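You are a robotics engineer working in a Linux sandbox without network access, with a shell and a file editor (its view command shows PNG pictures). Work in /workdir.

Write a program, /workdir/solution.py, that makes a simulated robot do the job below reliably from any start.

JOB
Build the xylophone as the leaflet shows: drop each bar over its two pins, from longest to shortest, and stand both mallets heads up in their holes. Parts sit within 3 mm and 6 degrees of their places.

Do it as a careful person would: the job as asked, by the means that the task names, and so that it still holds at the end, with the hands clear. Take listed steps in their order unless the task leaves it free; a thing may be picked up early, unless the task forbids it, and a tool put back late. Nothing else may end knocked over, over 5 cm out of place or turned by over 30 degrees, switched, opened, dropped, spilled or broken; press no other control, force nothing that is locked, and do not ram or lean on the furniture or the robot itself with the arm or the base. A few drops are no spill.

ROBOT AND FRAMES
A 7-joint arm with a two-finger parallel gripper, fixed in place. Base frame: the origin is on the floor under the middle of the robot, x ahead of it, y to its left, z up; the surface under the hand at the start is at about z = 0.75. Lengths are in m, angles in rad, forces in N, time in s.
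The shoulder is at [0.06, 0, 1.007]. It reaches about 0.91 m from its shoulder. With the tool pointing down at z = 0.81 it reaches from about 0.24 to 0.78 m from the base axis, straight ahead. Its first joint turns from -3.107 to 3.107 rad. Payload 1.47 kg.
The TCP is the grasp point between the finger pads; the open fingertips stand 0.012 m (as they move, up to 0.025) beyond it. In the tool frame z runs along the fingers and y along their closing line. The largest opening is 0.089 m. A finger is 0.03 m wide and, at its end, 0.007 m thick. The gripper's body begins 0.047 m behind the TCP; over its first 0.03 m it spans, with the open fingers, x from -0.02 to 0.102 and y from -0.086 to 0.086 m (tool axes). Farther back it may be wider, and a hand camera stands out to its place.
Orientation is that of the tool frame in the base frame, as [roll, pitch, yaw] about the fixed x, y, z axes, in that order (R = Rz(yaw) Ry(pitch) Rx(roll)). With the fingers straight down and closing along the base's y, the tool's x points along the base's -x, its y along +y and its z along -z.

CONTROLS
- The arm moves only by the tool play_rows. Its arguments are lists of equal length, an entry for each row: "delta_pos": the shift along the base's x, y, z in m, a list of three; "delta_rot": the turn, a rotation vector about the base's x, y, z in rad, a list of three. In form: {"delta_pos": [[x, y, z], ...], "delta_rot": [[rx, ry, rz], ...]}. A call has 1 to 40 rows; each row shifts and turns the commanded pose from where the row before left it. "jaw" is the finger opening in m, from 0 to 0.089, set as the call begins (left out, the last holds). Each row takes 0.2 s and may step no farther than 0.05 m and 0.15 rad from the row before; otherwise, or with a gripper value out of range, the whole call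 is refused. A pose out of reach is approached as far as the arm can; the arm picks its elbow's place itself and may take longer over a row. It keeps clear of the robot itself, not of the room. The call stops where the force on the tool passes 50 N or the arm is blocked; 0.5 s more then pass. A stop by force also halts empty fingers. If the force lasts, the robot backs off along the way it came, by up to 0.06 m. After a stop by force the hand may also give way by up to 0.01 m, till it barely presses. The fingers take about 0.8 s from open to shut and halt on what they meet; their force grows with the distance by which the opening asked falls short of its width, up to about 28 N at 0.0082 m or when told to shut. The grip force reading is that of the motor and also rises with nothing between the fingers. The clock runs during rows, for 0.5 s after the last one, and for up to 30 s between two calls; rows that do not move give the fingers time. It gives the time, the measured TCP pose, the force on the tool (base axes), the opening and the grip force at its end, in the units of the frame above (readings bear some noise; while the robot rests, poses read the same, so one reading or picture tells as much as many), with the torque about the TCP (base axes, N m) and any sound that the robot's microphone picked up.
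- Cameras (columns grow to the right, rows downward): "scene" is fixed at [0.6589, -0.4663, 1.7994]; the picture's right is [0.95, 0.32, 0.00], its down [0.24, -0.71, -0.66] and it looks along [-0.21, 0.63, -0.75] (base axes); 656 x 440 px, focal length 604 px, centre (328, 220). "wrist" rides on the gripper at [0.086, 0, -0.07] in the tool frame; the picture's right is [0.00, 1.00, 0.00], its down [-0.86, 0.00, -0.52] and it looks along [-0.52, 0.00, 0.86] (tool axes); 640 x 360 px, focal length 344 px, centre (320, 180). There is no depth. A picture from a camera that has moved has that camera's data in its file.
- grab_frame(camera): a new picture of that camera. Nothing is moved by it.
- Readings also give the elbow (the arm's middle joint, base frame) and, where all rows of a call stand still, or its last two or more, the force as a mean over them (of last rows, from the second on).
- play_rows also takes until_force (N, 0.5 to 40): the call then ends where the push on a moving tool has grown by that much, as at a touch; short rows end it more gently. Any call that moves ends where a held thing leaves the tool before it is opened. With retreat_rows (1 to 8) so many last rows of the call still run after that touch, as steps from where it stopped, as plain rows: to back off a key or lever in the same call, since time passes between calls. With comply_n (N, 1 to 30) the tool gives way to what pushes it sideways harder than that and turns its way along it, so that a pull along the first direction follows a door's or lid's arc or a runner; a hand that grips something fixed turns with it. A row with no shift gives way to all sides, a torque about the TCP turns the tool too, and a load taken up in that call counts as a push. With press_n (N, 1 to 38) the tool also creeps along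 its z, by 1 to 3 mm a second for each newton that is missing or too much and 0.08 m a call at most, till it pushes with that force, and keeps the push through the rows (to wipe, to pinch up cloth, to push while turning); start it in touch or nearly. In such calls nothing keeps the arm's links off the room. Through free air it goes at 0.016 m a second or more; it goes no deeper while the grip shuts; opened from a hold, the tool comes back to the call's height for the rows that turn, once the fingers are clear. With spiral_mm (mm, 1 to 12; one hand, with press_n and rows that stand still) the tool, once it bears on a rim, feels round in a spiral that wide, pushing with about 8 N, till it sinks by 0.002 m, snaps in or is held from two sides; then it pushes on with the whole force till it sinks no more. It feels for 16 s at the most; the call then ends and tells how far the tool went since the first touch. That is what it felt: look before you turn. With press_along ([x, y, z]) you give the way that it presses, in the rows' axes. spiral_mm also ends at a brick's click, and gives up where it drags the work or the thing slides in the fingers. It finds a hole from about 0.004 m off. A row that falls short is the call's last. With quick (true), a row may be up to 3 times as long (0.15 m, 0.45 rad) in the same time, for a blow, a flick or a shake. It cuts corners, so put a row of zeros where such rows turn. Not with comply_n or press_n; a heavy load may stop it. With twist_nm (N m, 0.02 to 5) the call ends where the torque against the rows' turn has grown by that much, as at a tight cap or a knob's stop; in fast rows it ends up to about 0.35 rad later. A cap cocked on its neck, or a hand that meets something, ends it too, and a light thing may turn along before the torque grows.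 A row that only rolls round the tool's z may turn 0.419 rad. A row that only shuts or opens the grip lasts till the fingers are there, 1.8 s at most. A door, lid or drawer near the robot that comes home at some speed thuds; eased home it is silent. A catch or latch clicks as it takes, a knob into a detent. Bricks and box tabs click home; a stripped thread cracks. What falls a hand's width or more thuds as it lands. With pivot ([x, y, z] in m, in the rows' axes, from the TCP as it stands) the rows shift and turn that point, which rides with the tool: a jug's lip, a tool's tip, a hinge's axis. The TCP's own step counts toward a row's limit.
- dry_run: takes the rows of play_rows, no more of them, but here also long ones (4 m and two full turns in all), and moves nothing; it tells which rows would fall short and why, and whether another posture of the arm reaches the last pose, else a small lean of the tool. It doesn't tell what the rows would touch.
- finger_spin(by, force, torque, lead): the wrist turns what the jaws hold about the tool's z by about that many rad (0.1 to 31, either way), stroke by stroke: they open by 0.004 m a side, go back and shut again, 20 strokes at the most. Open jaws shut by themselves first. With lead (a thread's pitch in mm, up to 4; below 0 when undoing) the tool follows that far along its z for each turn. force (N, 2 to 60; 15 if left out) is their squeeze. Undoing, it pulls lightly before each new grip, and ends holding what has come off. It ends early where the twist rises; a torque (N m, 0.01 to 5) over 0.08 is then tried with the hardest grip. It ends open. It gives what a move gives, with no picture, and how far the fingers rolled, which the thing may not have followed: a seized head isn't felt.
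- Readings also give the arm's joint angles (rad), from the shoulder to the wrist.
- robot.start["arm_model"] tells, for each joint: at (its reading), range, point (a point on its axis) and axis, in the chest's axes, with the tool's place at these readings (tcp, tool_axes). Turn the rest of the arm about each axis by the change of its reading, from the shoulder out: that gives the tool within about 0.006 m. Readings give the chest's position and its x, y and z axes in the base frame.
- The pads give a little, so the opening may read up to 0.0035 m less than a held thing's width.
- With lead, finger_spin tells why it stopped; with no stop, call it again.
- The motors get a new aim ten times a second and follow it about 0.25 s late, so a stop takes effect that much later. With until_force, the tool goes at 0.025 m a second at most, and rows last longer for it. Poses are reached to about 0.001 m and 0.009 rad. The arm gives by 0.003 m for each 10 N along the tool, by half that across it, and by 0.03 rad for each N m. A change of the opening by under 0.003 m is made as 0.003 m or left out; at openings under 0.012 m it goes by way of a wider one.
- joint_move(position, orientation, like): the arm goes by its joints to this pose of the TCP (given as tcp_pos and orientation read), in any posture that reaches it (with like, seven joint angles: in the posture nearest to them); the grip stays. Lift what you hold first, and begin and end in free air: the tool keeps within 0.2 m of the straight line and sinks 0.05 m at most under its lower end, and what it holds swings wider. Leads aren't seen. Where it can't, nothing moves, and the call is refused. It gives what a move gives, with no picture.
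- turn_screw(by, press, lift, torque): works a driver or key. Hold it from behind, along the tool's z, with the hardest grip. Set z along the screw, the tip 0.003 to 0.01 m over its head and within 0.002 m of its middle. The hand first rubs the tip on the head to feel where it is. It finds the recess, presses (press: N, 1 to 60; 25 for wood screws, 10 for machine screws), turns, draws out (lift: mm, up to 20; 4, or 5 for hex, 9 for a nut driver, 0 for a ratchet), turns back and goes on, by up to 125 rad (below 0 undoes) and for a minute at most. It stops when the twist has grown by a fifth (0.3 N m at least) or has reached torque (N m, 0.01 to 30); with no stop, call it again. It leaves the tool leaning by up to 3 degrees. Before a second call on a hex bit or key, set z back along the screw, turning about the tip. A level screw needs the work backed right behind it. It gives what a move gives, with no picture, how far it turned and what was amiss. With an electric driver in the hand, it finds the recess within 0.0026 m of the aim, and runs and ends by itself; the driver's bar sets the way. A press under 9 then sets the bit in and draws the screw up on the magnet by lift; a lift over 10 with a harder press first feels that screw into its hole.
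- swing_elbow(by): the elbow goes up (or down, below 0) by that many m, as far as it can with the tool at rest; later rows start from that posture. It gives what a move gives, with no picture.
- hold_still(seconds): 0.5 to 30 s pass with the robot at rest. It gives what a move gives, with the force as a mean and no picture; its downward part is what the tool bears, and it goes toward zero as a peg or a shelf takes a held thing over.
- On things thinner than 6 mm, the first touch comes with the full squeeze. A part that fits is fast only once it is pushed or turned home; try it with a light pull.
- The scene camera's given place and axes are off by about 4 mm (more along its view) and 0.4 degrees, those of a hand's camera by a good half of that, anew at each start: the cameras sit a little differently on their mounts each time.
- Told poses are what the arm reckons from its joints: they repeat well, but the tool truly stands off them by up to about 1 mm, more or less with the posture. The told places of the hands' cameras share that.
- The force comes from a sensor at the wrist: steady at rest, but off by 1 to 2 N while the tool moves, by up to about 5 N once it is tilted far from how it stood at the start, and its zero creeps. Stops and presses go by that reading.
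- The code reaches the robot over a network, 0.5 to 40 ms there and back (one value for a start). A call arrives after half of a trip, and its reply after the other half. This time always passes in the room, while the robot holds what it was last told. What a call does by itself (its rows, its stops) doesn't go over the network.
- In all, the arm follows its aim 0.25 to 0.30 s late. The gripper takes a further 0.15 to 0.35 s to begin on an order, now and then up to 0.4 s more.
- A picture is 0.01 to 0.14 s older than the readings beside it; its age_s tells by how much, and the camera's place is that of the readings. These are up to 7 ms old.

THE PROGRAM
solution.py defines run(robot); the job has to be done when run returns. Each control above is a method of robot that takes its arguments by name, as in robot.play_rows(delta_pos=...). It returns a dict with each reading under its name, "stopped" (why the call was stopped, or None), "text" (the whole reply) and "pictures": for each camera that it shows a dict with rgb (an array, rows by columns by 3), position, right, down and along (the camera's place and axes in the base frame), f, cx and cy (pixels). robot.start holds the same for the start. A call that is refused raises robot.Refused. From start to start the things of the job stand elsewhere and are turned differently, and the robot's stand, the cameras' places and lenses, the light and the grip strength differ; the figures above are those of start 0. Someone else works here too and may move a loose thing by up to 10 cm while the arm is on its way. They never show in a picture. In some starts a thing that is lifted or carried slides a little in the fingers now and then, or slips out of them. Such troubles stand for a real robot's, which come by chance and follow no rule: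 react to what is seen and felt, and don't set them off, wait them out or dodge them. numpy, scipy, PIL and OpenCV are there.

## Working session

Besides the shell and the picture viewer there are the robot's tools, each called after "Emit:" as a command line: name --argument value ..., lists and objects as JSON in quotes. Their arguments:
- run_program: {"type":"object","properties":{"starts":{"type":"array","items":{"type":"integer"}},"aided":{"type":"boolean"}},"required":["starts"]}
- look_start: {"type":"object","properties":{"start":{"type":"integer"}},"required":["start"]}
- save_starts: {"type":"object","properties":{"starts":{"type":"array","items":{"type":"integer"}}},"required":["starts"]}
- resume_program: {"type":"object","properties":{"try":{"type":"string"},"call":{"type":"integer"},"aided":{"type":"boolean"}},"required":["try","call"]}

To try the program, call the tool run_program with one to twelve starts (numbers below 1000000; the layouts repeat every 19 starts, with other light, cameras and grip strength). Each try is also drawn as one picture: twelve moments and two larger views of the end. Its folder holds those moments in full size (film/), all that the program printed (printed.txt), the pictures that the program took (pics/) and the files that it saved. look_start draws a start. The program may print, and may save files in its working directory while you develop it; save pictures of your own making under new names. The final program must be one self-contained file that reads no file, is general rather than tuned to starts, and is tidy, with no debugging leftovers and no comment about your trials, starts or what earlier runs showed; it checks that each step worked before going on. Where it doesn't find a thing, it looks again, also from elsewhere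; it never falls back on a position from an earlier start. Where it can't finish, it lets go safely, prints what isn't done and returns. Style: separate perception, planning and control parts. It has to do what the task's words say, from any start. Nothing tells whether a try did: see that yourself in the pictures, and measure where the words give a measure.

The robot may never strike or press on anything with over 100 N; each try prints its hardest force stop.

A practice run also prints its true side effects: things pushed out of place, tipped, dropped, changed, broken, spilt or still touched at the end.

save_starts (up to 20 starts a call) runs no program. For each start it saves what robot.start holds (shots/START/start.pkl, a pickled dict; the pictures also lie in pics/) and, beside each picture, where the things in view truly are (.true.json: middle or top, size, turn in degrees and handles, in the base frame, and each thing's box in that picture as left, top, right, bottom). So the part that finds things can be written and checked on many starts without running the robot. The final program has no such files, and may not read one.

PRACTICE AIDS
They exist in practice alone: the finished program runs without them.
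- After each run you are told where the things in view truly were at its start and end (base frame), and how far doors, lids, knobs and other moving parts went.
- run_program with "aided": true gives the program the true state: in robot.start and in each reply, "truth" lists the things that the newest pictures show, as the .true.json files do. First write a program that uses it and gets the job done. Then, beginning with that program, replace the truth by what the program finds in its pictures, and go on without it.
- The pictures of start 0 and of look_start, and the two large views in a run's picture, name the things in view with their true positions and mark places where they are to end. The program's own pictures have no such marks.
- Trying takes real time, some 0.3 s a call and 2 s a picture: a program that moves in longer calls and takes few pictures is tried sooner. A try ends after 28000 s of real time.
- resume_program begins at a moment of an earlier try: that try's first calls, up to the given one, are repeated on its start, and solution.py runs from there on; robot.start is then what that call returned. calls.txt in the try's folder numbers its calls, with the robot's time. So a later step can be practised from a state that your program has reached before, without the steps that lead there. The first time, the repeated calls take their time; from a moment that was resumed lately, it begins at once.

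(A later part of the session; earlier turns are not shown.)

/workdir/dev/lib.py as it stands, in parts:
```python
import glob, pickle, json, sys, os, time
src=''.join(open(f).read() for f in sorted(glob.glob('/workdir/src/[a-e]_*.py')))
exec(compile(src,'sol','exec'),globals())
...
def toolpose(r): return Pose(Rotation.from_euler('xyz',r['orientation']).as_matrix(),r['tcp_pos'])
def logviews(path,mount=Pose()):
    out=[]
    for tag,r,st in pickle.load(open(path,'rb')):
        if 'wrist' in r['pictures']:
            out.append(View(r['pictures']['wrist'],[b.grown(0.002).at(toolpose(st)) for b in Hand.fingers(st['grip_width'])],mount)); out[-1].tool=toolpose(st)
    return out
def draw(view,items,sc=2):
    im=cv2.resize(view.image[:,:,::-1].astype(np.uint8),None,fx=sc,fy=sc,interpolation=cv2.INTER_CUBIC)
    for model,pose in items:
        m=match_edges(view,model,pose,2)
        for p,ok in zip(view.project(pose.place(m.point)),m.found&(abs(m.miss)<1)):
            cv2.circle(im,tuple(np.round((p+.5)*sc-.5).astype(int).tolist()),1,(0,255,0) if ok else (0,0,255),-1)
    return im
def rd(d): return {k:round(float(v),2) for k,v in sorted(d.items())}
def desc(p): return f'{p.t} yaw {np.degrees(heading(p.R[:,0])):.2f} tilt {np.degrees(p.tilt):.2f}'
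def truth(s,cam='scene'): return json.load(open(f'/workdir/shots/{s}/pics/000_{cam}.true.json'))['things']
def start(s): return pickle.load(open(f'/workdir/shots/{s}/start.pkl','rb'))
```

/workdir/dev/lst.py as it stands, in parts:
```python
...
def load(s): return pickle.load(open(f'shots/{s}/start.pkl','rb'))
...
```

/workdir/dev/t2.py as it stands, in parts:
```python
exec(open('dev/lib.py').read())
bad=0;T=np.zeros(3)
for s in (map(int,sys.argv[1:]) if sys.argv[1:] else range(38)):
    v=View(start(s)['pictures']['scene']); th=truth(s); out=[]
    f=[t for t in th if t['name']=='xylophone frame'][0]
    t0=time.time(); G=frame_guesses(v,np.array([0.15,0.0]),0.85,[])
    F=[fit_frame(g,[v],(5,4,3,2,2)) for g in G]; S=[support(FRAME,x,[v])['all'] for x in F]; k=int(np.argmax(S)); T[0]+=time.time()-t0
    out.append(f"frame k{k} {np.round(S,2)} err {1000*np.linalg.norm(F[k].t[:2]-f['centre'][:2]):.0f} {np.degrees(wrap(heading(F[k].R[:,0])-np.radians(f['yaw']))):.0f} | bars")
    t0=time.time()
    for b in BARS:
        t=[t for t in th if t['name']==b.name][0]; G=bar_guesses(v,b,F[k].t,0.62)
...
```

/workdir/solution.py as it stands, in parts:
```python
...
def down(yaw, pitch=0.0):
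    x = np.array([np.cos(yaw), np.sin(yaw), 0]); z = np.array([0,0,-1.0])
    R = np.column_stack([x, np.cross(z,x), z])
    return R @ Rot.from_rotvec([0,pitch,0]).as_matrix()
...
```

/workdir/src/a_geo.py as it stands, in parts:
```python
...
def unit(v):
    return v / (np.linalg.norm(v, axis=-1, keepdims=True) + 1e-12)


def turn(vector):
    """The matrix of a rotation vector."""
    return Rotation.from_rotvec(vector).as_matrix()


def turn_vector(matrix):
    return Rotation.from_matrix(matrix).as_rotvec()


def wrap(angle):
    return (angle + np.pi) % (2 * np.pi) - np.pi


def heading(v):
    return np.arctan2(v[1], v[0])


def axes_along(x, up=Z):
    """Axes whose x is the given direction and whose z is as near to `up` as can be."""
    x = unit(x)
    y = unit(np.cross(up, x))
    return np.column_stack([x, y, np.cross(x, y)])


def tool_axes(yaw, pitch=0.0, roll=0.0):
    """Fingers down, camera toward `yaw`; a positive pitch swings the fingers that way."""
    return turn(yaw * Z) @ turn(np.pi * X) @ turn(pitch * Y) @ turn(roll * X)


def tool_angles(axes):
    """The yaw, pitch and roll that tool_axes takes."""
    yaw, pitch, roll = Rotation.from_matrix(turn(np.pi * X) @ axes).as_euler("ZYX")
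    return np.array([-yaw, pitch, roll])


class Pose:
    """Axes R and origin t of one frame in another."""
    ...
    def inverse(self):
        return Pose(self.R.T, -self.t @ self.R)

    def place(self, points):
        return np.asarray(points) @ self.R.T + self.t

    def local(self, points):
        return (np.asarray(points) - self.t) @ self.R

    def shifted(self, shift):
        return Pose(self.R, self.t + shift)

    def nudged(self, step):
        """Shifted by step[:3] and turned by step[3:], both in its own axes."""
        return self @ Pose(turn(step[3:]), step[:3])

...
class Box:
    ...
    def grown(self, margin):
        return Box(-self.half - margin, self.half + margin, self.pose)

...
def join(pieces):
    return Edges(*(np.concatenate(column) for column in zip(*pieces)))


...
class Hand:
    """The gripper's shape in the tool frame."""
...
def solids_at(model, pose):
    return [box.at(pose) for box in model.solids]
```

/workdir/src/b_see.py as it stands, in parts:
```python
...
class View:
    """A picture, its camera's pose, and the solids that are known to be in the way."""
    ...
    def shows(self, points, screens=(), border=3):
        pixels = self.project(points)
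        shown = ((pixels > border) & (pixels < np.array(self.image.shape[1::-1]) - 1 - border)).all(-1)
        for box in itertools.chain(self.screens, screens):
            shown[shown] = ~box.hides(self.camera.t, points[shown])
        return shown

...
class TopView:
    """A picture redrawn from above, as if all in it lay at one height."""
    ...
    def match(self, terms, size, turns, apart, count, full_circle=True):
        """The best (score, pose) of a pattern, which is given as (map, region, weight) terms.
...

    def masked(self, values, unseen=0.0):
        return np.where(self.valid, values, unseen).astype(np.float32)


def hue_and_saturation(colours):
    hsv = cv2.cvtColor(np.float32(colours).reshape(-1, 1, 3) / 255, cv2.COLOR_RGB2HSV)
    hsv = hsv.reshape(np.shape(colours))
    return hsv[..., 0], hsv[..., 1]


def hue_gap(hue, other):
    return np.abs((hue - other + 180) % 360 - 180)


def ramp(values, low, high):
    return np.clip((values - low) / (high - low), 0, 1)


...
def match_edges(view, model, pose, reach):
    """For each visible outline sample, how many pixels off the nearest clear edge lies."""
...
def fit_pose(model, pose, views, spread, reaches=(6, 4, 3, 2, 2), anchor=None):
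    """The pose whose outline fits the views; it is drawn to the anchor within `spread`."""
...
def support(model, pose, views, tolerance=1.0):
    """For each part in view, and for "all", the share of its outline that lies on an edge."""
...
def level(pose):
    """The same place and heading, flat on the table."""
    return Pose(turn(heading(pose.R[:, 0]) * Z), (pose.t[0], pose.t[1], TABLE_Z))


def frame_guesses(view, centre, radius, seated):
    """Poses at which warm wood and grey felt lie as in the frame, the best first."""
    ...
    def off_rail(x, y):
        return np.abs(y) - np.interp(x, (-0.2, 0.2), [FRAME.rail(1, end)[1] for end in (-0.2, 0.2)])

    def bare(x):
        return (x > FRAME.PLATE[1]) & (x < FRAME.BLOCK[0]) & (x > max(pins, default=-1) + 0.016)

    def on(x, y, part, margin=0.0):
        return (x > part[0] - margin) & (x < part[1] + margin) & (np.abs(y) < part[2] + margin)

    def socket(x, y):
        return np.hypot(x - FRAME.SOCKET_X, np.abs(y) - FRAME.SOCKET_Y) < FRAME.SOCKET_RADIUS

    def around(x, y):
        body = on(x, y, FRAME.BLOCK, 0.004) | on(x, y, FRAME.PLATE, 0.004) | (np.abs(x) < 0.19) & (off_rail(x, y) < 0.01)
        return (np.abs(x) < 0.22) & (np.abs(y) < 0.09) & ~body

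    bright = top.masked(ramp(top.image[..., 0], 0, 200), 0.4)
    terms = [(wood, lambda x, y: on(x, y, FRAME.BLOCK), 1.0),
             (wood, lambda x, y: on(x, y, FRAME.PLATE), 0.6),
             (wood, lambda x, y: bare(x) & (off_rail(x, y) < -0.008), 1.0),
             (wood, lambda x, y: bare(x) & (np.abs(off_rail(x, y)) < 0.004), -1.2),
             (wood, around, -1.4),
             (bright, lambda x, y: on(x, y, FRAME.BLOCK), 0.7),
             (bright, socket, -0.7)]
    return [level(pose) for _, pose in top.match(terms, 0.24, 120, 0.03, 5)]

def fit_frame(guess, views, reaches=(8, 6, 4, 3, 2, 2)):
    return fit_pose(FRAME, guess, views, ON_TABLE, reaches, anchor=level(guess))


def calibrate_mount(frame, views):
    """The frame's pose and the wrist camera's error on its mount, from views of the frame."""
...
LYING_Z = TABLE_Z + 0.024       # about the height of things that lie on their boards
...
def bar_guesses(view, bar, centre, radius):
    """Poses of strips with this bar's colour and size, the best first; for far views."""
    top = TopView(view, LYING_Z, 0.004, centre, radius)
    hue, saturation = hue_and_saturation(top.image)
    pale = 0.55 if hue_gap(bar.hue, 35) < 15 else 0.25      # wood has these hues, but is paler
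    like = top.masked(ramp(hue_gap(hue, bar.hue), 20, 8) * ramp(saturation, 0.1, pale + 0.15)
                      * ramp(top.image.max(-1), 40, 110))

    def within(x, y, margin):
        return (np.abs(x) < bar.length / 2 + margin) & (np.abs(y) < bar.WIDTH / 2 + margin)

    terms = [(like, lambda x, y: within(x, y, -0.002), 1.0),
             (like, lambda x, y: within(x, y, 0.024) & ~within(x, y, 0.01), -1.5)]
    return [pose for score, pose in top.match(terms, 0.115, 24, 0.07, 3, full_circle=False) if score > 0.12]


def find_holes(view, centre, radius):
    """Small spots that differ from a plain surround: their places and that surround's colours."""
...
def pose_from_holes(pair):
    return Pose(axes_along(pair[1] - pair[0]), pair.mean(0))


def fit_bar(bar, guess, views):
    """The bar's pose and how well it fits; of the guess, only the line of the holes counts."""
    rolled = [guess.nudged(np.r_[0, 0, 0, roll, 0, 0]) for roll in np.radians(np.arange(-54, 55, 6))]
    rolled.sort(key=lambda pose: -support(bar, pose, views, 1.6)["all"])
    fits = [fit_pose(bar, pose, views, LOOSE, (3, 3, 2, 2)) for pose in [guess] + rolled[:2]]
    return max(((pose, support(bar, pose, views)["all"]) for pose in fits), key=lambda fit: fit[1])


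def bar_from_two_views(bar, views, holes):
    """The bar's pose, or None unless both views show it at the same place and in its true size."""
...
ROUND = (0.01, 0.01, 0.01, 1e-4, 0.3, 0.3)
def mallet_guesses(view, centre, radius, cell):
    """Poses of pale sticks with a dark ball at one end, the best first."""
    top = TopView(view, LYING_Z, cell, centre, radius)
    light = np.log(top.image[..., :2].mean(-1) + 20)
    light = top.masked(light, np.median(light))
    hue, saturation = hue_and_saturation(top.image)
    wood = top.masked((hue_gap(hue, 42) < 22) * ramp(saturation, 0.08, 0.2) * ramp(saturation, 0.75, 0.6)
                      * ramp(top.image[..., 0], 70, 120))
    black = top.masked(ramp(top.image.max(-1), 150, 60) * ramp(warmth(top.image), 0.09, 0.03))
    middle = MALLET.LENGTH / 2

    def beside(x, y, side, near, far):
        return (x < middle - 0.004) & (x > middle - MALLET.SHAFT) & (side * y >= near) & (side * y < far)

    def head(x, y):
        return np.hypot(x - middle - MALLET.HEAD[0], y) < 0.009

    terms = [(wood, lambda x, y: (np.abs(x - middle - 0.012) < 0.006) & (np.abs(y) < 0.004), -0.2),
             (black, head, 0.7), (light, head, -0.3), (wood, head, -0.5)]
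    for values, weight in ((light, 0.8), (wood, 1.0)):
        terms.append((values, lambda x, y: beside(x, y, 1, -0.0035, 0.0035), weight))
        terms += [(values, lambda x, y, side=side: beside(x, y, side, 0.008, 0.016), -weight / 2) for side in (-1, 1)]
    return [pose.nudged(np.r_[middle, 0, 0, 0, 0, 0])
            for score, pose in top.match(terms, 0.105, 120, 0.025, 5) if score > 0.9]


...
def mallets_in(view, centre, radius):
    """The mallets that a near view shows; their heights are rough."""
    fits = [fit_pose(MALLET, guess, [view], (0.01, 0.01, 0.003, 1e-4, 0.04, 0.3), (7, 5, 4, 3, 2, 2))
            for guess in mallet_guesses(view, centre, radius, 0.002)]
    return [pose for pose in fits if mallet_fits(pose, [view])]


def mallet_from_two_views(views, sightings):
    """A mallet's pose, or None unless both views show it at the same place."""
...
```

View /workdir/dev/m1.png

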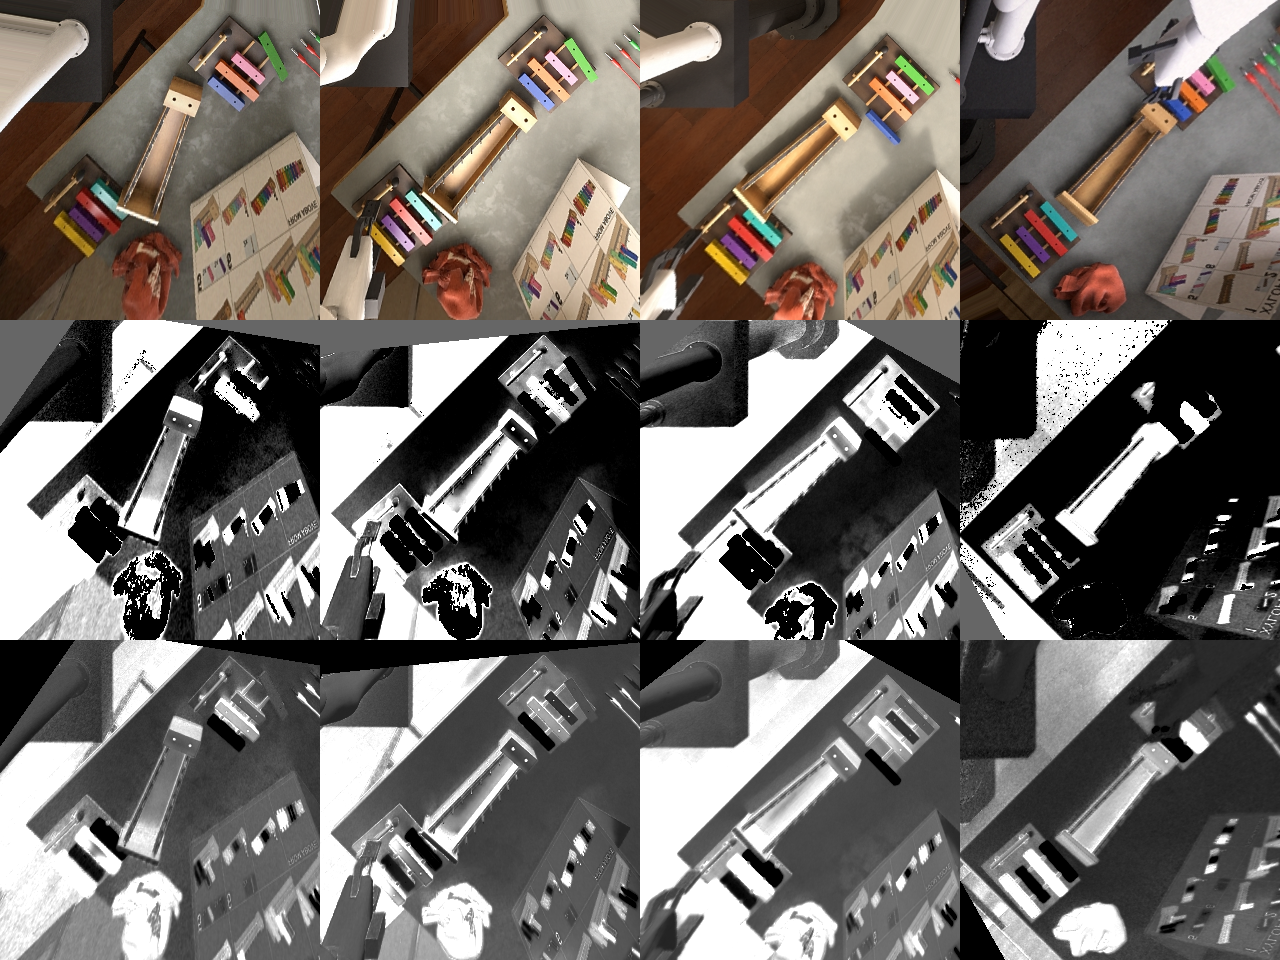

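```bash
cd /workdir && python3 - <<'E'
s=open('src/b_see.py').read()
a=s.index("    bright = top.masked(ramp(top.image[..., 0], 0, 200), 0.4)"); b=s.index("def fit_frame")
s=s[:a]+'''    def felt(x, y):
        return bare(x) & (np.abs(off_rail(x, y)) < 0.004)

    light = top.lightness()
    terms = [(wood, lambda x, y: bare(x) & (off_rail(x, y) < -0.008), 1.0),
             (wood, lambda x, y: on(x, y, FRAME.BLOCK), 0.4),
             (wood, felt, -0.7), (wood, around, -0.7),
             (light, lambda x, y: on(x, y, FRAME.BLOCK), 1.6), (light, socket, -1.0),
             (light, lambda x, y: on(x, y, FRAME.PLATE), 0.6),
             (light, felt, -0.6), (light, around, -0.6)]
    return [level(pose) for _, pose in top.match(terms, 0.24, 120, 0.02, 6)]


'''+s[b:]
s=s.replace('''    def masked(self, values, unseen=0.0):
        return np.where(self.valid, values, unseen).astype(np.float32)
''','''    def masked(self, values, unseen=0.0):
        return np.where(self.valid, values, unseen).astype(np.float32)

    def lightness(self):
        light = np.log(self.image[..., :2].mean(-1) + 30)
        return self.masked(light, np.median(light))
''')
s=s.replace('''    light = np.log(top.image[..., :2].mean(-1) + 20)
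    light = top.masked(light, np.median(light))
''','''    light = top.lightness()
''')
a=s.index("    hue, saturation = hue_and_saturation(top.image)\n    pale"); b=s.index("    def within(x, y, margin)")
s=s[:a]+'''    slack = 14 if hue_gap(bar.hue, 35) < 15 else 26      # orange and yellow are close to wood
    like = top.masked(ramp(hue_gap(hue_and_saturation(top.image)[0], bar.hue), slack, slack / 3)
                      * ramp(np.ptp(top.image, axis=-1), 15, 90))

'''+s[b:]
s=s.replace("(like, lambda x, y: within(x, y, 0.024) & ~within(x, y, 0.01), -1.5)]","(like, lambda x, y: within(x, y, 0.03) & ~within(x, y, 0.012), -1.5)]")
s=s.replace("0.105, 120, 0.025, 5) if score > 0.9]","0.105, 120, 0.025, 6) if score > MS]")
s+="MS=0.2\n"
open('src/b_see.py','w').write(s)
E
python3 dev/t2.py
```

```text
0 frame k0 [0.89 0.53 0.51 0.18 0.18 0.4 ] err 4 -0 | bars 0 0 0 0 0 0 0 0 | mallets 4 - 0
1 frame k0 [0.94 0.52 0.23 0.18 0.31 0.34] err 8 1 | bars 0 0 0 0 0 0 - 0 | mallets 0 - -
2 frame k0 [0.84 0.44 0.18 0.33 0.16 0.19] err 12 -0 | bars 0 0 0 0 0 0 0 0 | mallets 2 0 1
3 frame k0 [0.96 0.54 0.51 0.35 0.37 0.28] err 7 -0 | bars 0 0 0 0 0 0 0 0 | mallets 2 0 1
4 frame k0 [0.88 0.45 0.53 0.27 0.26 0.21] err 10 0 | bars 0 0 0 - 0 0 0 0 | mallets 0 - -
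5 frame k0 [0.96 0.55 0.21 0.24 0.22 0.51] err 2 -0 | bars 0 0 0 0 0 0 0 0 | mallets 3 0 2
6 frame k0 [0.95 0.6  0.52 0.51 0.2  0.41] err 14 -0 | bars 0 0 0 0 0 0 0 0 | mallets 4 0 1
7 frame k0 [0.98 0.19 0.54 0.16 0.2  0.16] err 2 -0 | bars 0 0 0 0 0 0 0 0 | mallets 3 1 0
8 frame k0 [0.86 0.46 0.47 0.47 0.32 0.23] err 4 -0 | bars 0 0 0 0 0 0 0 2 | mallets 1 0 -
9 frame k0 [0.98 0.48 0.46 0.56 0.25 0.45] err 6 -0 | bars 0 0 0 0 0 0 0 0 | mallets 1 0 -
10 frame k0 [0.89 0.43 0.5  0.43 0.22 0.23] err 9 0 | bars 0 0 0 0 0 0 0 0 | mallets 2 1 -
11 frame k0 [0.93 0.47 0.37 0.19 0.33 0.52] err 6 -1 | bars 0 0 0 0 0 0 0 0 | mallets 3 1 0
12 frame k0 [0.79 0.24 0.25 0.27 0.24 0.17] err 14 -0 | bars 0 0 0 0 - 0 - 0 | mallets 2 - 0
13 frame k0 [0.93 0.56 0.41 0.3  0.31 0.28] err 14 0 | bars 0 0 0 - 0 - 0 0 | mallets 0 - -
14 frame k0 [0.97 0.55 0.24 0.34 0.16 0.32] err 7 0 | bars 0 1 0 0 0 0 0 0 | mallets 0 - -
15 frame k0 [0.92 0.45 0.51 0.56 0.31 0.27] err 7 -0 | bars 0 0 0 0 0 0 0 0 | mallets 3 0 2
16 frame k0 [0.95 0.44 0.35 0.36 0.21 0.15] err 1 1 | bars 0 0 0 0 0 0 0 0 | mallets 1 - -
17 frame k0 [0.98 0.45 0.52 0.31 0.26 0.26] err 3 -0 | bars 0 0 0 0 0 0 0 0 | mallets 3 0 1
18 frame k0 [0.97 0.41 0.44 0.23 0.16 0.24] err 7 -0 | bars 0 0 0 0 0 0 0 0 | mallets 4 0 1
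19 frame k0 [0.83 0.76 0.46 0.36 0.31 0.67] err 15 0 | bars 0 0 0 0 0 0 0 0 | mallets 3 0 -
20 frame k0 [0.91 0.46 0.23 0.36 0.37 0.6 ] err 5 1 | bars 0 0 0 0 0 0 0 1 | mallets 2 0 1
21 frame k0 [0.92 0.45 0.34 0.3  0.23 0.48] err 5 -0 | bars 0 0 0 0 0 0 0 0 | mallets 2 0 -
22 frame k0 [0.99 0.52 0.51 0.39 0.28 0.48] err 5 -0 | bars 0 0 0 0 0 0 0 0 | mallets 2 1 0
23 frame k0 [0.94 0.54 0.31 0.47 0.27 0.23] err 6 0 | bars 0 0 0 0 0 0 0 0 | mallets 4 0 1
24 frame k0 [0.97 0.6  0.26 0.54 0.42 0.26] err 10 -0 | bars 0 0 - 0 0 0 0 0 | mallets 2 1 -
25 frame k0 [0.94 0.37 0.22 0.52 0.22 0.3 ] err 9 -0 | bars 0 1 0 0 0 0 0 0 | mallets 0 - -
26 frame k0 [0.79 0.16 0.38 0.18 0.12 0.18] err 11 -1 | bars 0 0 0 0 0 0 0 0 | mallets 4 3 1
27 frame k0 [0.91 0.46 0.33 0.36 0.48 0.31] err 10 0 | bars 0 0 0 0 0 0 0 0 | mallets 4 0 1
28 frame k0 [0.87 0.41 0.33 0.13 0.14 0.11] err 5 -1 | bars 0 0 0 0 0 0 0 0 | mallets 3 1 0
29 frame k0 [0.87 0.49 0.37 0.35 0.44 0.26] err 6 0 | bars 0 0 0 0 0 0 0 0 | mallets 3 0 -
30 frame k0 [0.97 0.48 0.56 0.4  0.56 0.21] err 9 -0 | bars 0 0 0 0 0 0 0 0 | mallets 6 0 1
31 frame k0 [0.73 0.21 0.1  0.12 0.14 0.2 ] err 8 1 | bars 0 0 0 0 0 0 0 1 | mallets 4 0 1
32 frame k0 [0.97 0.16 0.17 0.16 0.39 0.65] err 1 0 | bars 0 0 0 0 0 0 0 0 | mallets 2 0 1
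33 frame k0 [0.9  0.44 0.41 0.49 0.66 0.4 ] err 4 0 | bars 0 0 0 0 0 0 0 0 | mallets 2 0 -
34 frame k0 [0.93 0.21 0.3  0.22 0.18 0.24] err 12 -0 | bars 0 0 0 0 0 0 0 0 | mallets 2 0 1
35 frame k0 [0.89 0.57 0.26 0.23 0.49 0.22] err 8 0 | bars 0 0 0 0 0 0 0 0 | mallets 3 0 1
36 frame k0 [0.99 0.41 0.51 0.21 0.21 0.64] err 5 0 | bars 0 0 0 0 0 0 0 0 | mallets 2 1 0
37 frame k0 [0.94 0.39 0.17 0.43 0.21 0.16] err 7 -0 | bars 0 0 0 0 0 0 0 0 | mallets 4 0 1
[101.04    49.8579 118.487 ]
```

```bash
cd /workdir && python3 - <<'E'
s=open('src/b_see.py').read()
a=s.index("    terms = [(wood, lambda x, y: (np.abs(x - middle - 0.012)"); b=s.index("    return [pose.nudged(np.r_[middle")
s=s[:a]+'''    def shaft(x, y):
        return beside(x, y, 1, -0.0035, 0.0035)

    def past_tip(x, y):
        return (np.abs(x - middle - 0.009) < 0.005) & (np.abs(y) < 0.004)

    terms = [(light, shaft, 1.6), (light, head, -0.4), (light, past_tip, -0.2),
             (wood, shaft, 0.6), (wood, head, -0.3), (black, head, 0.6), (black, shaft, -0.6)]
    for side in (-1, 1):
        flank = lambda x, y, side=side: beside(x, y, side, 0.008, 0.016)
        terms += [(light, flank, -0.5), (wood, flank, -0.2)]
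'''+s[b:]
s=s.replace("MS=0.2\n","").replace("if score > MS]","if score > 0.9]")
open('src/b_see.py','w').write(s)
t=open('dev/t2.py').read()
open('dev/t2m.py','w').write('''exec(open('dev/lib.py').read())
for s in range(38):
    v=View(start(s)['pictures']['scene']); th=truth(s); out=[]
    f=[t for t in th if t['name']=='xylophone frame'][0]
    G=mallet_guesses(v,np.array(f['centre']),0.62,0.003); out.append(f'{s}: n{len(G)}')
    for t in th:
        if t['name']=='mallet':
            e=[np.linalg.norm(g.place(-.085*X)[:2]-t['centre'][:2])<0.025 for g in G]; out.append(str(e.index(True)) if any(e) else '-')
    print(*out,end=' | ')
''')
E
python3 dev/t2m.py > dev/o1.txt &
cat > dev/t4.py <<'E'
exec(open('dev/lib.py').read())
me=Pose(*pickle.load(open('dev/me0.pkl','rb')))
V=logviews('runs/003_start0/log.pkl',me); W=logviews('runs/005_start0/log.pkl',me); H=logviews('runs/004_start0/log.pkl',me)
c=np.array([0.58,0.19,0]); vs=[V[15],V[16]]
t0=time.time(); holes=[find_holes(v,c,0.2) for v in vs]; print([len(h) for h in holes],time.time()-t0)
items=[]
for b in BARS:
    t0=time.time(); p=bar_from_two_views(b,vs,holes)
    if p: print(b.name,desc(p),rd(support(b,p,vs)),time.time()-t0); items.append((b,p))
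c=np.array([0.499,0.103,0]); ms=[W[0],W[1],W[2],V[18],V[19]]
S=[]
for v in ms:
    t0=time.time(); S.append(mallets_in(v,c,0.2)); print([(desc(p),rd(support(MALLET,p,[v]))) for p in S[-1]],time.time()-t0)
p=mallet_from_two_views(ms[2:4],S[2:4]); print(p and desc(p))
p=fit_pose(MALLET,S[3][0],ms+W[3:6],ROUND); print(desc(p),p.R[:,0],rd(support(MALLET,p,ms)))
for v in ms+W[3:6]:
    m=match_edges(v,MALLET,p,4); print({k:np.round(m.miss[(m.part==k)&m.found],1).tolist() for k in ('tip',)}, {k:np.round(np.median(m.miss[(m.part==k)&m.found]),2) for k in ('head',) if (m.part==k).any()}, np.round([np.median(m.miss[(m.part=='shaft')&m.found&(np.cross(m.point,p.local(v.camera.t))[:,0]*s>0)]) for s in (1,-1)],2))
a=draw(W[5],[(MALLET,p)],5)[150:600,1400:1850]; b=draw(V[18],[(MALLET,p)],5)[600:1050,700:1150]; c=draw(V[18],[(MALLET,p)],5)[600:1050,2150:2530]
cv2.imwrite('dev/m1.png',np.vstack([draw(vs[1],items)[:560],np.hstack([a,b,c])]))
E
python3 dev/t4.py; wait; cat dev/o1.txt
```

```text
[19, 17] 0.3373544216156006
orange bar [0.5686 0.2056 0.7775] yaw 44.89 tilt 0.41 {'all': 1.0, 'end': 1.0, 'hole': 1.0, 'side': 1.0} 0.1941208839416504
green bar [0.6438 0.1304 0.7767] yaw -135.02 tilt 0.46 {'all': 1.0, 'end': 1.0, 'hole': 1.0, 'side': 1.0} 0.0628049373626709
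blue bar [0.5314 0.2434 0.7774] yaw 44.90 tilt 0.31 {'all': 0.96, 'end': 0.83, 'hole': 1.0, 'side': 0.96} 0.06048154830932617
pink bar [0.6062 0.1681 0.777 ] yaw 44.91 tilt 0.15 {'all': 1.0, 'end': 1.0, 'hole': 1.0, 'side': 0.99} 0.061127424240112305
[] 0.9279963970184326
[] 0.9934163093566895
[('[0.4388 0.1631 0.7748] yaw 134.76 tilt 0.58', {'all': 0.97, 'head': 0.83, 'shaft': 1.0, 'tip': 1.0})] 1.0215163230895996
[('[0.4383 0.1621 0.7752] yaw 135.33 tilt 0.69', {'all': 0.94, 'head': 0.88, 'shaft': 0.96, 'tip': 1.0})] 1.0202860832214355
[] 1.008387804031372
[0.4383 0.163  0.7739] yaw 134.99 tilt 0.10
[0.4384 0.163  0.774 ] yaw 134.95 tilt 0.06 [-0.7065  0.7077  0.001 ] {'all': 0.93, 'head': 0.75, 'shaft': 0.97, 'tip': 1.0}
{'tip': []} {'head': 0.02} [-0.44 -0.18]
{'tip': []} {'head': 0.28} [-0.74 -0.48]
{'tip': [0.4, 0.4, 0.3, 0.2, 0.1, 0.3, 0.4, 0.5]} {'head': 0.47} [0.01 0.42]
{'tip': [0.3, 0.1, -0.0, -0.0, 0.0, 0.1, 0.4, 0.5]} {'head': 0.13} [-0.42  0.18]
{'tip': []} {'head': 0.43} [0.39 0.83]
{'tip': [-0.3, -0.4, -0.5, -0.5, -0.5, -0.5, -0.4, -0.2]} {} [-0.    0.26]
{'tip': [0.0, -0.1, -0.0, -0.1, -0.0, 0.0, 0.0, 0.1]} {} [-0.22 -0.05]
{'tip': [0.4, 0.3, 0.5, 0.5, 0.5, 0.5, 0.3, 0.5]} {} [-0.03  0.15]
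0: n6 5 1 | 1: n6 2 0 | 2: n6 0 1 | 3: n6 1 0 | 4: n6 0 1 | 5: n6 0 1 | 6: n6 1 0 | 7: n6 1 0 | 8: n6 0 1 | 9: n6 0 1 | 10: n6 1 0 | 11: n6 1 0 | 12: n6 1 0 | 13: n6 1 0 | 14: n6 - 3 | 15: n6 0 1 | 16: n6 1 2 | 17: n6 0 1 | 18: n6 0 1 | 19: n6 0 3 | 20: n6 0 1 | 21: n6 0 1 | 22: n6 1 0 | 23: n6 0 2 | 24: n6 1 0 | 25: n6 2 3 | 26: n6 2 0 | 27: n6 1 0 | 28: n6 1 0 | 29: n6 0 3 | 30: n6 1 0 | 31: n6 0 1 | 32: n6 1 0 | 33: n6 0 - | 34: n6 0 1 | 35: n6 0 2 | 36: n6 1 0 | 37: n6 0 1 | 
```

View /workdir/dev/m1.png

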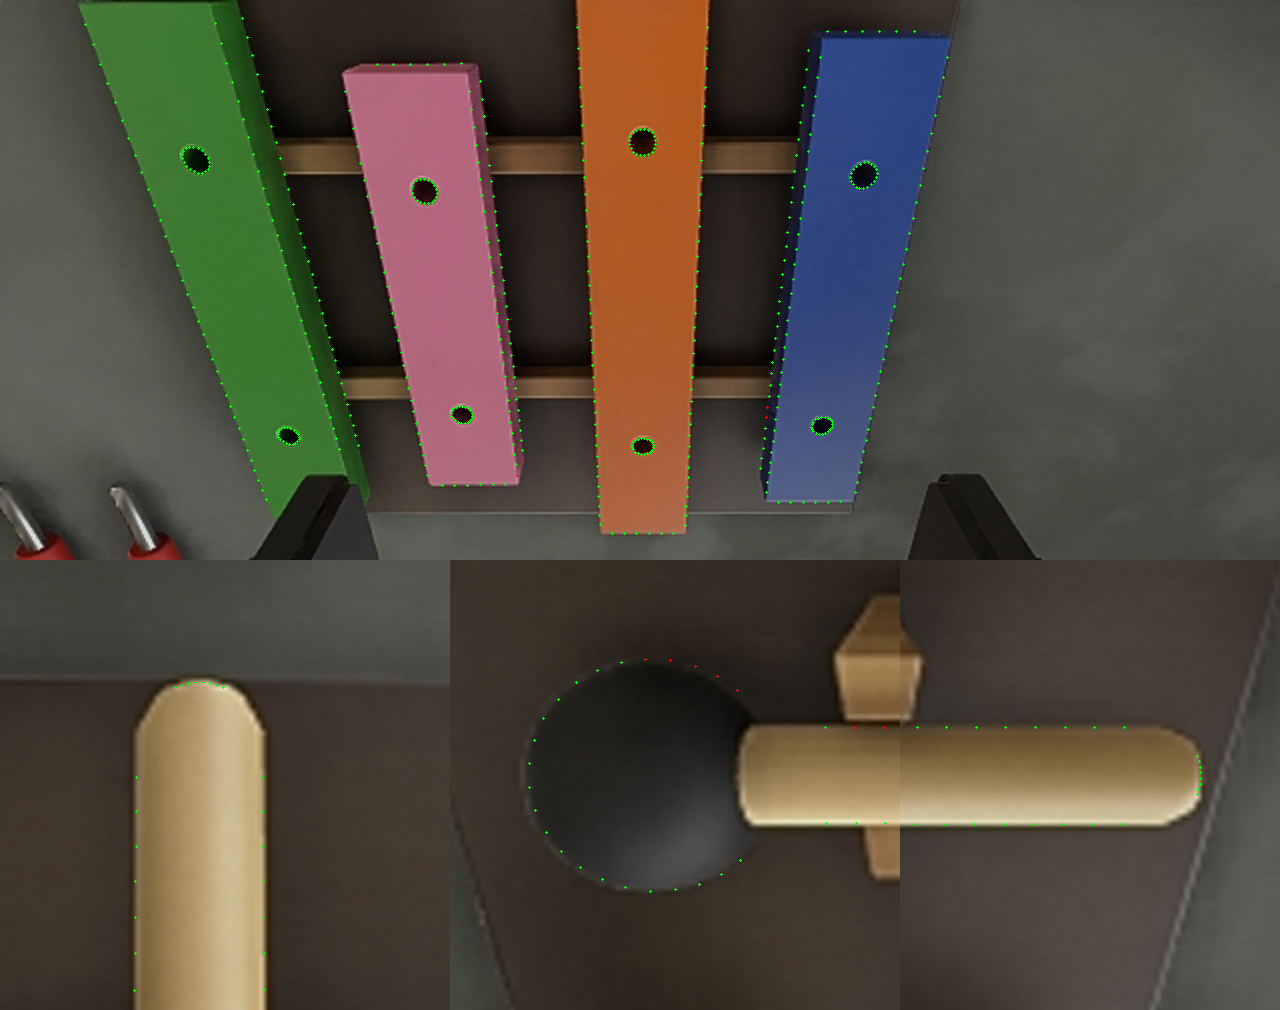

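```bash
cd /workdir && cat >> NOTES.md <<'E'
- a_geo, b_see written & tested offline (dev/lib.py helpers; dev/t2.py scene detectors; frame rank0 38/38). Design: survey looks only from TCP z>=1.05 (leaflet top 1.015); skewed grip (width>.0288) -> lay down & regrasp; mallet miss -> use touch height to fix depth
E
cat >> src/b_see.py <<'E'
# ---- what the hand holds, and what lies near where it is expected ----

def search_pose(model, expected, views, steps, spread):
    """Fits from the best few of the poses that the steps lead to; gives the pose and its support."""
    def merit(pose, tolerance):
        shares = support(model, pose, views, tolerance)
        return np.mean(list(shares.values()))

    starts = sorted((expected.nudged(step) for step in steps), key=lambda pose: -merit(pose, 2.0))
    fits = [fit_pose(model, pose, views, spread, (6, 4, 3, 2, 2)) for pose in starts[:6]]
    best = max(fits, key=lambda pose: merit(pose, 0.8))
    return best, support(model, best, views)


def pad_slides(pivot, along, across, tilts):
    """The steps by which a thing may have slid and swung between the pads."""
    for x, z, pitch in itertools.product(along, across, tilts):
        yield np.r_[np.array([x, 0, z]) + pivot - turn(pitch * Y) @ pivot, 0, pitch, 0]


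def held_bar(bar, expected, view, tool):
    """The pose of the bar between the fingers, or None."""
    def sure(shares):
        return shares.get("hole", 0) > 0.55 and shares.get("side", 0) > 0.55

    spread = (0.004, 0.002, 0.002, 0.01, 0.06, 0.03)
    pose = fit_pose(bar, expected, [view], spread, (8, 6, 4, 3, 2, 2))
    if sure(support(bar, pose, [view])):
        return pose
    steps = pad_slides(expected.local(tool.place(0.02 * Z)), np.arange(-0.024, 0.025, 0.002),
                       (-0.005, -0.0025, 0, 0.0025), np.arange(-0.36, 0.37, 0.06))
    pose, shares = search_pose(bar, expected, [view], steps, spread)
    return pose if sure(shares) else None


def held_mallet(expected, view, tool):
    """The pose of the mallet between the fingers, or None."""
    def sure(shares):
        return shares.get("tip", 0) > 0.5 and shares.get("shaft", 0) > 0.5

    pose = fit_pose(MALLET, expected, [view], (0.002, 0.002, 0.001, 1e-4, 0.012, 0.02), (5, 4, 3, 2, 2))
    if sure(support(MALLET, pose, [view])):
        return pose
    steps = pad_slides(expected.local(tool.place(0.012 * Z)), np.arange(-0.02, 0.021, 0.0015),
                       (0,), np.arange(-0.4, 0.41, 0.05))
    pose, shares = search_pose(MALLET, expected, [view], steps, (0.005, 0.002, 0.005, 1e-4, 0.06, 0.02))
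    return pose if sure(shares) else None


def with_tip_at_height(mallet, view, z):
    """The held mallet's pose once a touch has told the height of its tip."""
    scale = (z - view.camera.t[2]) / (mallet.t[2] - view.camera.t[2])
    tip = view.camera.t + scale * (mallet.t - view.camera.t)
    return Pose(mallet.R, tip)


def bar_is_seated(bar, frame, view):
    seat = frame @ FRAME.seat(bar)
    pose = fit_pose(bar, seat, [view], (0.003, 0.003, 0.003, 0.02, 0.05, 0.05), (5, 4, 3, 2, 2))
    offset = seat.offset(pose)
    return (support(bar, pose, [view]).get("side", 0) > 0.5 and np.linalg.norm(offset[:3]) < 0.0028
            and np.linalg.norm(offset[3:]) < 0.06)


def mallet_stands(socket, frame, view):
    stand = frame @ FRAME.stand(socket)
    pose = fit_pose(MALLET, stand, [view], (0.004, 0.001, 0.001, 1e-4, 0.03, 0.03), (12, 8, 5, 3, 2, 2))
    offset = stand.offset(pose)
    shares = support(MALLET, pose, [view], 1.3)
    return (shares.get("shaft", 0) > 0.45 and shares.get("head", 0) > 0.3
            and np.linalg.norm(offset[:3]) < 0.003 and np.linalg.norm(offset[3:]) < 0.09)


def clear_places(view, frame, near):
    """Level poses on bare table with room for a bar and the fingers, the nearest first."""
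    top = TopView(view, TABLE_Z, 0.004, near, 0.3)
    image = cv2.GaussianBlur(top.image, None, 0.8)
    tint = image / (image.sum(-1, keepdims=True) + 1)
    grey = top.valid & (hue_and_saturation(image)[1] < 0.25) & (image.max(-1) > 50)
    if not grey.any():
        return []
    outline = cv2.morphologyEx(top.lightness(), cv2.MORPH_GRADIENT, np.ones((3, 3))) > 0.22
    busy = top.masked(outline | (np.abs(tint - np.median(tint[grey], axis=0)).sum(-1) > 0.07), 1.0)
    points = top.point(np.stack(np.indices(busy.shape)[::-1], -1))
    radius = np.linalg.norm(points[..., :2], axis=-1)
    busy[(radius < 0.33) | (radius > 0.75) | (np.linalg.norm(points - frame.t, axis=-1) > 0.45)] = 1
    nearness = top.masked(1 - np.linalg.norm(points[..., :2] - near[:2], axis=-1))
    terms = [(nearness, lambda x, y: np.hypot(x, y) < 0.01, 1.0),
             (busy, lambda x, y: (np.abs(x) < 0.1) & (np.abs(y) < 0.04), -12.0)]
    return [pose for score, pose in top.match(terms, 0.11, 12, 0.05, 4, full_circle=False) if score > 0.55]


E
cat > src/c_plan.py <<'E'
# =============================================================================
# Planning
# =============================================================================

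class Reach:
    """The arm's kinematics: which poses it reaches, and by which way."""

    STRETCH = 0.638         # from the shoulder to the wrist, a little short of a straight arm
    INNER = 0.62            # swings from place to place stay within this radius

    def __init__(self, start):
        model = start["arm_model"]
        self.at, self.range = np.array(model["at"]), np.array(model["range"])
        chest = Pose(np.transpose(start["chest axes"]), start["chest position"])
        self.points, self.axes = chest.place(model["point"]), unit(np.array(model["axis"]) @ chest.R.T)
        self.home = tool_pose(start)
        self.shoulder = self.points[0]

    def forward(self, joints):
        """The tool's pose, and a point and the direction of each joint's axis."""
        moved, points, axes = Pose(), [], []
        for point, axis, R in zip(self.points, self.axes, turn(self.axes * (joints - self.at)[:, None])):
            points.append(moved.place(point))
            axes.append(moved.R @ axis)
            moved = moved @ Pose(R, point - R @ point)
        return moved @ self.home, np.array(points), np.array(axes)

    def bearing(self, point):
        return heading(point - self.shoulder)

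    def radius(self, point):
        return np.linalg.norm((point - self.shoulder)[:2])

    def joints(self, tool):
        """The joint angles for a pose with the elbow upright, or None if it is out of reach."""
        bearing, free = self.bearing(tool.t), [0, 1, 3, 4, 5, 6]
        joints = np.array([bearing, 0.3, 0, 1.7, 0, 1.1, wrap(bearing - tool_angles(tool.R)[0])])
        for _ in range(25):
            pose, points, axes = self.forward(joints)
            error = np.r_[tool.t - pose.t, 0.3 * turn_vector(tool.R @ pose.R.T)]
            if np.linalg.norm(error) < 5e-4:
                joints[6] = wrap(joints[6])
                inside = np.all((joints > self.range[:, 0] + 0.1)[:6] & (joints < self.range[:, 1] - 0.1)[:6])
                easy = np.linalg.norm(points[5] - points[1]) < self.STRETCH and abs(joints[4]) < 2.0
                return joints if inside and easy else None
            jacobian = np.c_[np.cross(axes, pose.t - points), 0.3 * axes][free].T
            step = jacobian.T @ np.linalg.solve(jacobian @ jacobian.T + 1e-4 * np.eye(6), error)
            joints[free] += step / max(1, np.abs(step).max() / 0.5)
        return None

    def strain(self, *tools):
        """A cost for the posture at these poses: the last joint near its end, the wrist straight."""
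        cost = 0.0
        for tool in tools:
            joints = self.joints(tool)
            if joints is None:
                return np.inf
            cost = max(cost, 0.1 * abs(joints[6]) + 3 * ramp(abs(joints[6]), 2.4, 3.1) + 2 * ramp(joints[5], 0.35, 0.1))
        return cost

    def drawn_in(self, tool, by):
        return tool.shifted(-by * unit((tool.t - self.shoulder) * (1, 1, 0)))

    def raised(self, tool, z):
        """The pose lifted to at least z, and drawn in as far as the arm needs."""
        lifted = tool.shifted(max(0.0, z - tool.t[2]) * Z)
        for by in np.arange(0, 0.25, 0.015):
            if self.radius(lifted.t) - by < 0.5 or self.joints(self.drawn_in(lifted, by)) is not None:
                break
        return self.drawn_in(lifted, by)

    def route(self, start, start_joints, goal, z):
        """Poses from start to goal: up to z, round the base without overturning the wrist, down."""
        ends = [self.raised(pose, z) for pose in (start, goal)]
        corners = [self.drawn_in(pose, max(0.0, self.radius(pose.t) - self.INNER)) for pose in ends]
        first, last = (np.r_[self.bearing(pose.t), self.radius(pose.t), pose.t[2], tool_angles(pose.R)]
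                       for pose in corners)
        goal_joints = self.joints(goal)
        goal_twist = wrap(last[0] - last[3]) if goal_joints is None else goal_joints[6]
        yaw = first[3] + last[0] - first[0] - (goal_twist - start_joints[6])
        last[3] = yaw + wrap(last[3] - yaw)
        change = np.abs(last - first)
        if change[0] + change[3:].sum() < 0.6:
            return [ends[0], ends[1], goal]
        count = 1 + int(max((self.INNER * change[0] + change[1] + change[2]) / 0.04, change[3:].sum() / 0.13))
        swing = [Pose(tool_axes(*angles), (self.shoulder[0] + radius * np.cos(bearing),
                                           self.shoulder[1] + radius * np.sin(bearing), height))
                 for bearing, radius, height, *angles in np.linspace(first, last, count + 1)]
        return [ends[0]] + swing + [ends[1], goal]

    def best(self, options):
        """Of (cost, poses to reach, plan) options, the plan with the least cost and strain."""
        best, least = None, np.inf
        for cost, tools, plan in sorted(options, key=lambda option: option[0]):
            if cost >= least:
                break
            total = cost + self.strain(*tools)
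            if total < least:
                best, least = plan, total
        return best


def tool_pose(reading):
    return Pose(Rotation.from_euler("xyz", reading["orientation"]).as_matrix(), reading["tcp_pos"])


def looking_at(target, yaw, pitch, distance, aside=0.0):
    """The tool pose from which the wrist camera sees the target at that distance."""
    axes = tool_axes(yaw, pitch)
    return Pose(axes, target - axes @ Hand.CAMERA.place((aside, -0.05 * distance, distance)))


def look_pose(reach, target, distance, aside=0.0, lowest=0.0):
    """A reachable pose that looks down on the target, with the TCP no lower than `lowest`."""
    for pitch in (0.35, 0.5, 0.65, 0.8, 0.95, 0.1, -0.15):
        for farther in np.arange(0, 0.3, 0.02):
            tool = looking_at(target, reach.bearing(target), pitch, distance + farther, aside)
            if tool.t[2] >= lowest:
                break
        if reach.joints(tool) is not None:
            return tool
    return None


def hand_points(jaw):
    """Points on the fingers, and on the rest of the hand."""
    return (np.vstack([box.points(0.008) for box in Hand.fingers(jaw)]),
            np.vstack([box.points(0.02) for box in Hand.BODY]))


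def clearance(points, obstacles):
    return min([box.distance(points).min() for box in obstacles] + [0.1])


def near(obstacles, point, within):
    return [box for box in obstacles if box.distance(point) < within]


Grasp = namedtuple("Grasp", "tool jaw")
APPROACH = 0.04


def backed_off(tool, by=APPROACH):
    return tool.shifted(-by * tool.R[:, 2])


def grasp_options(candidates, obstacles, tried):
    """Turns (cost, grasp) candidates into options; tight or tried ones cost more."""
    points = {}
    for cost, grasp in candidates:
        if grasp.jaw not in points:
            points[grasp.jaw] = hand_points(grasp.jaw)
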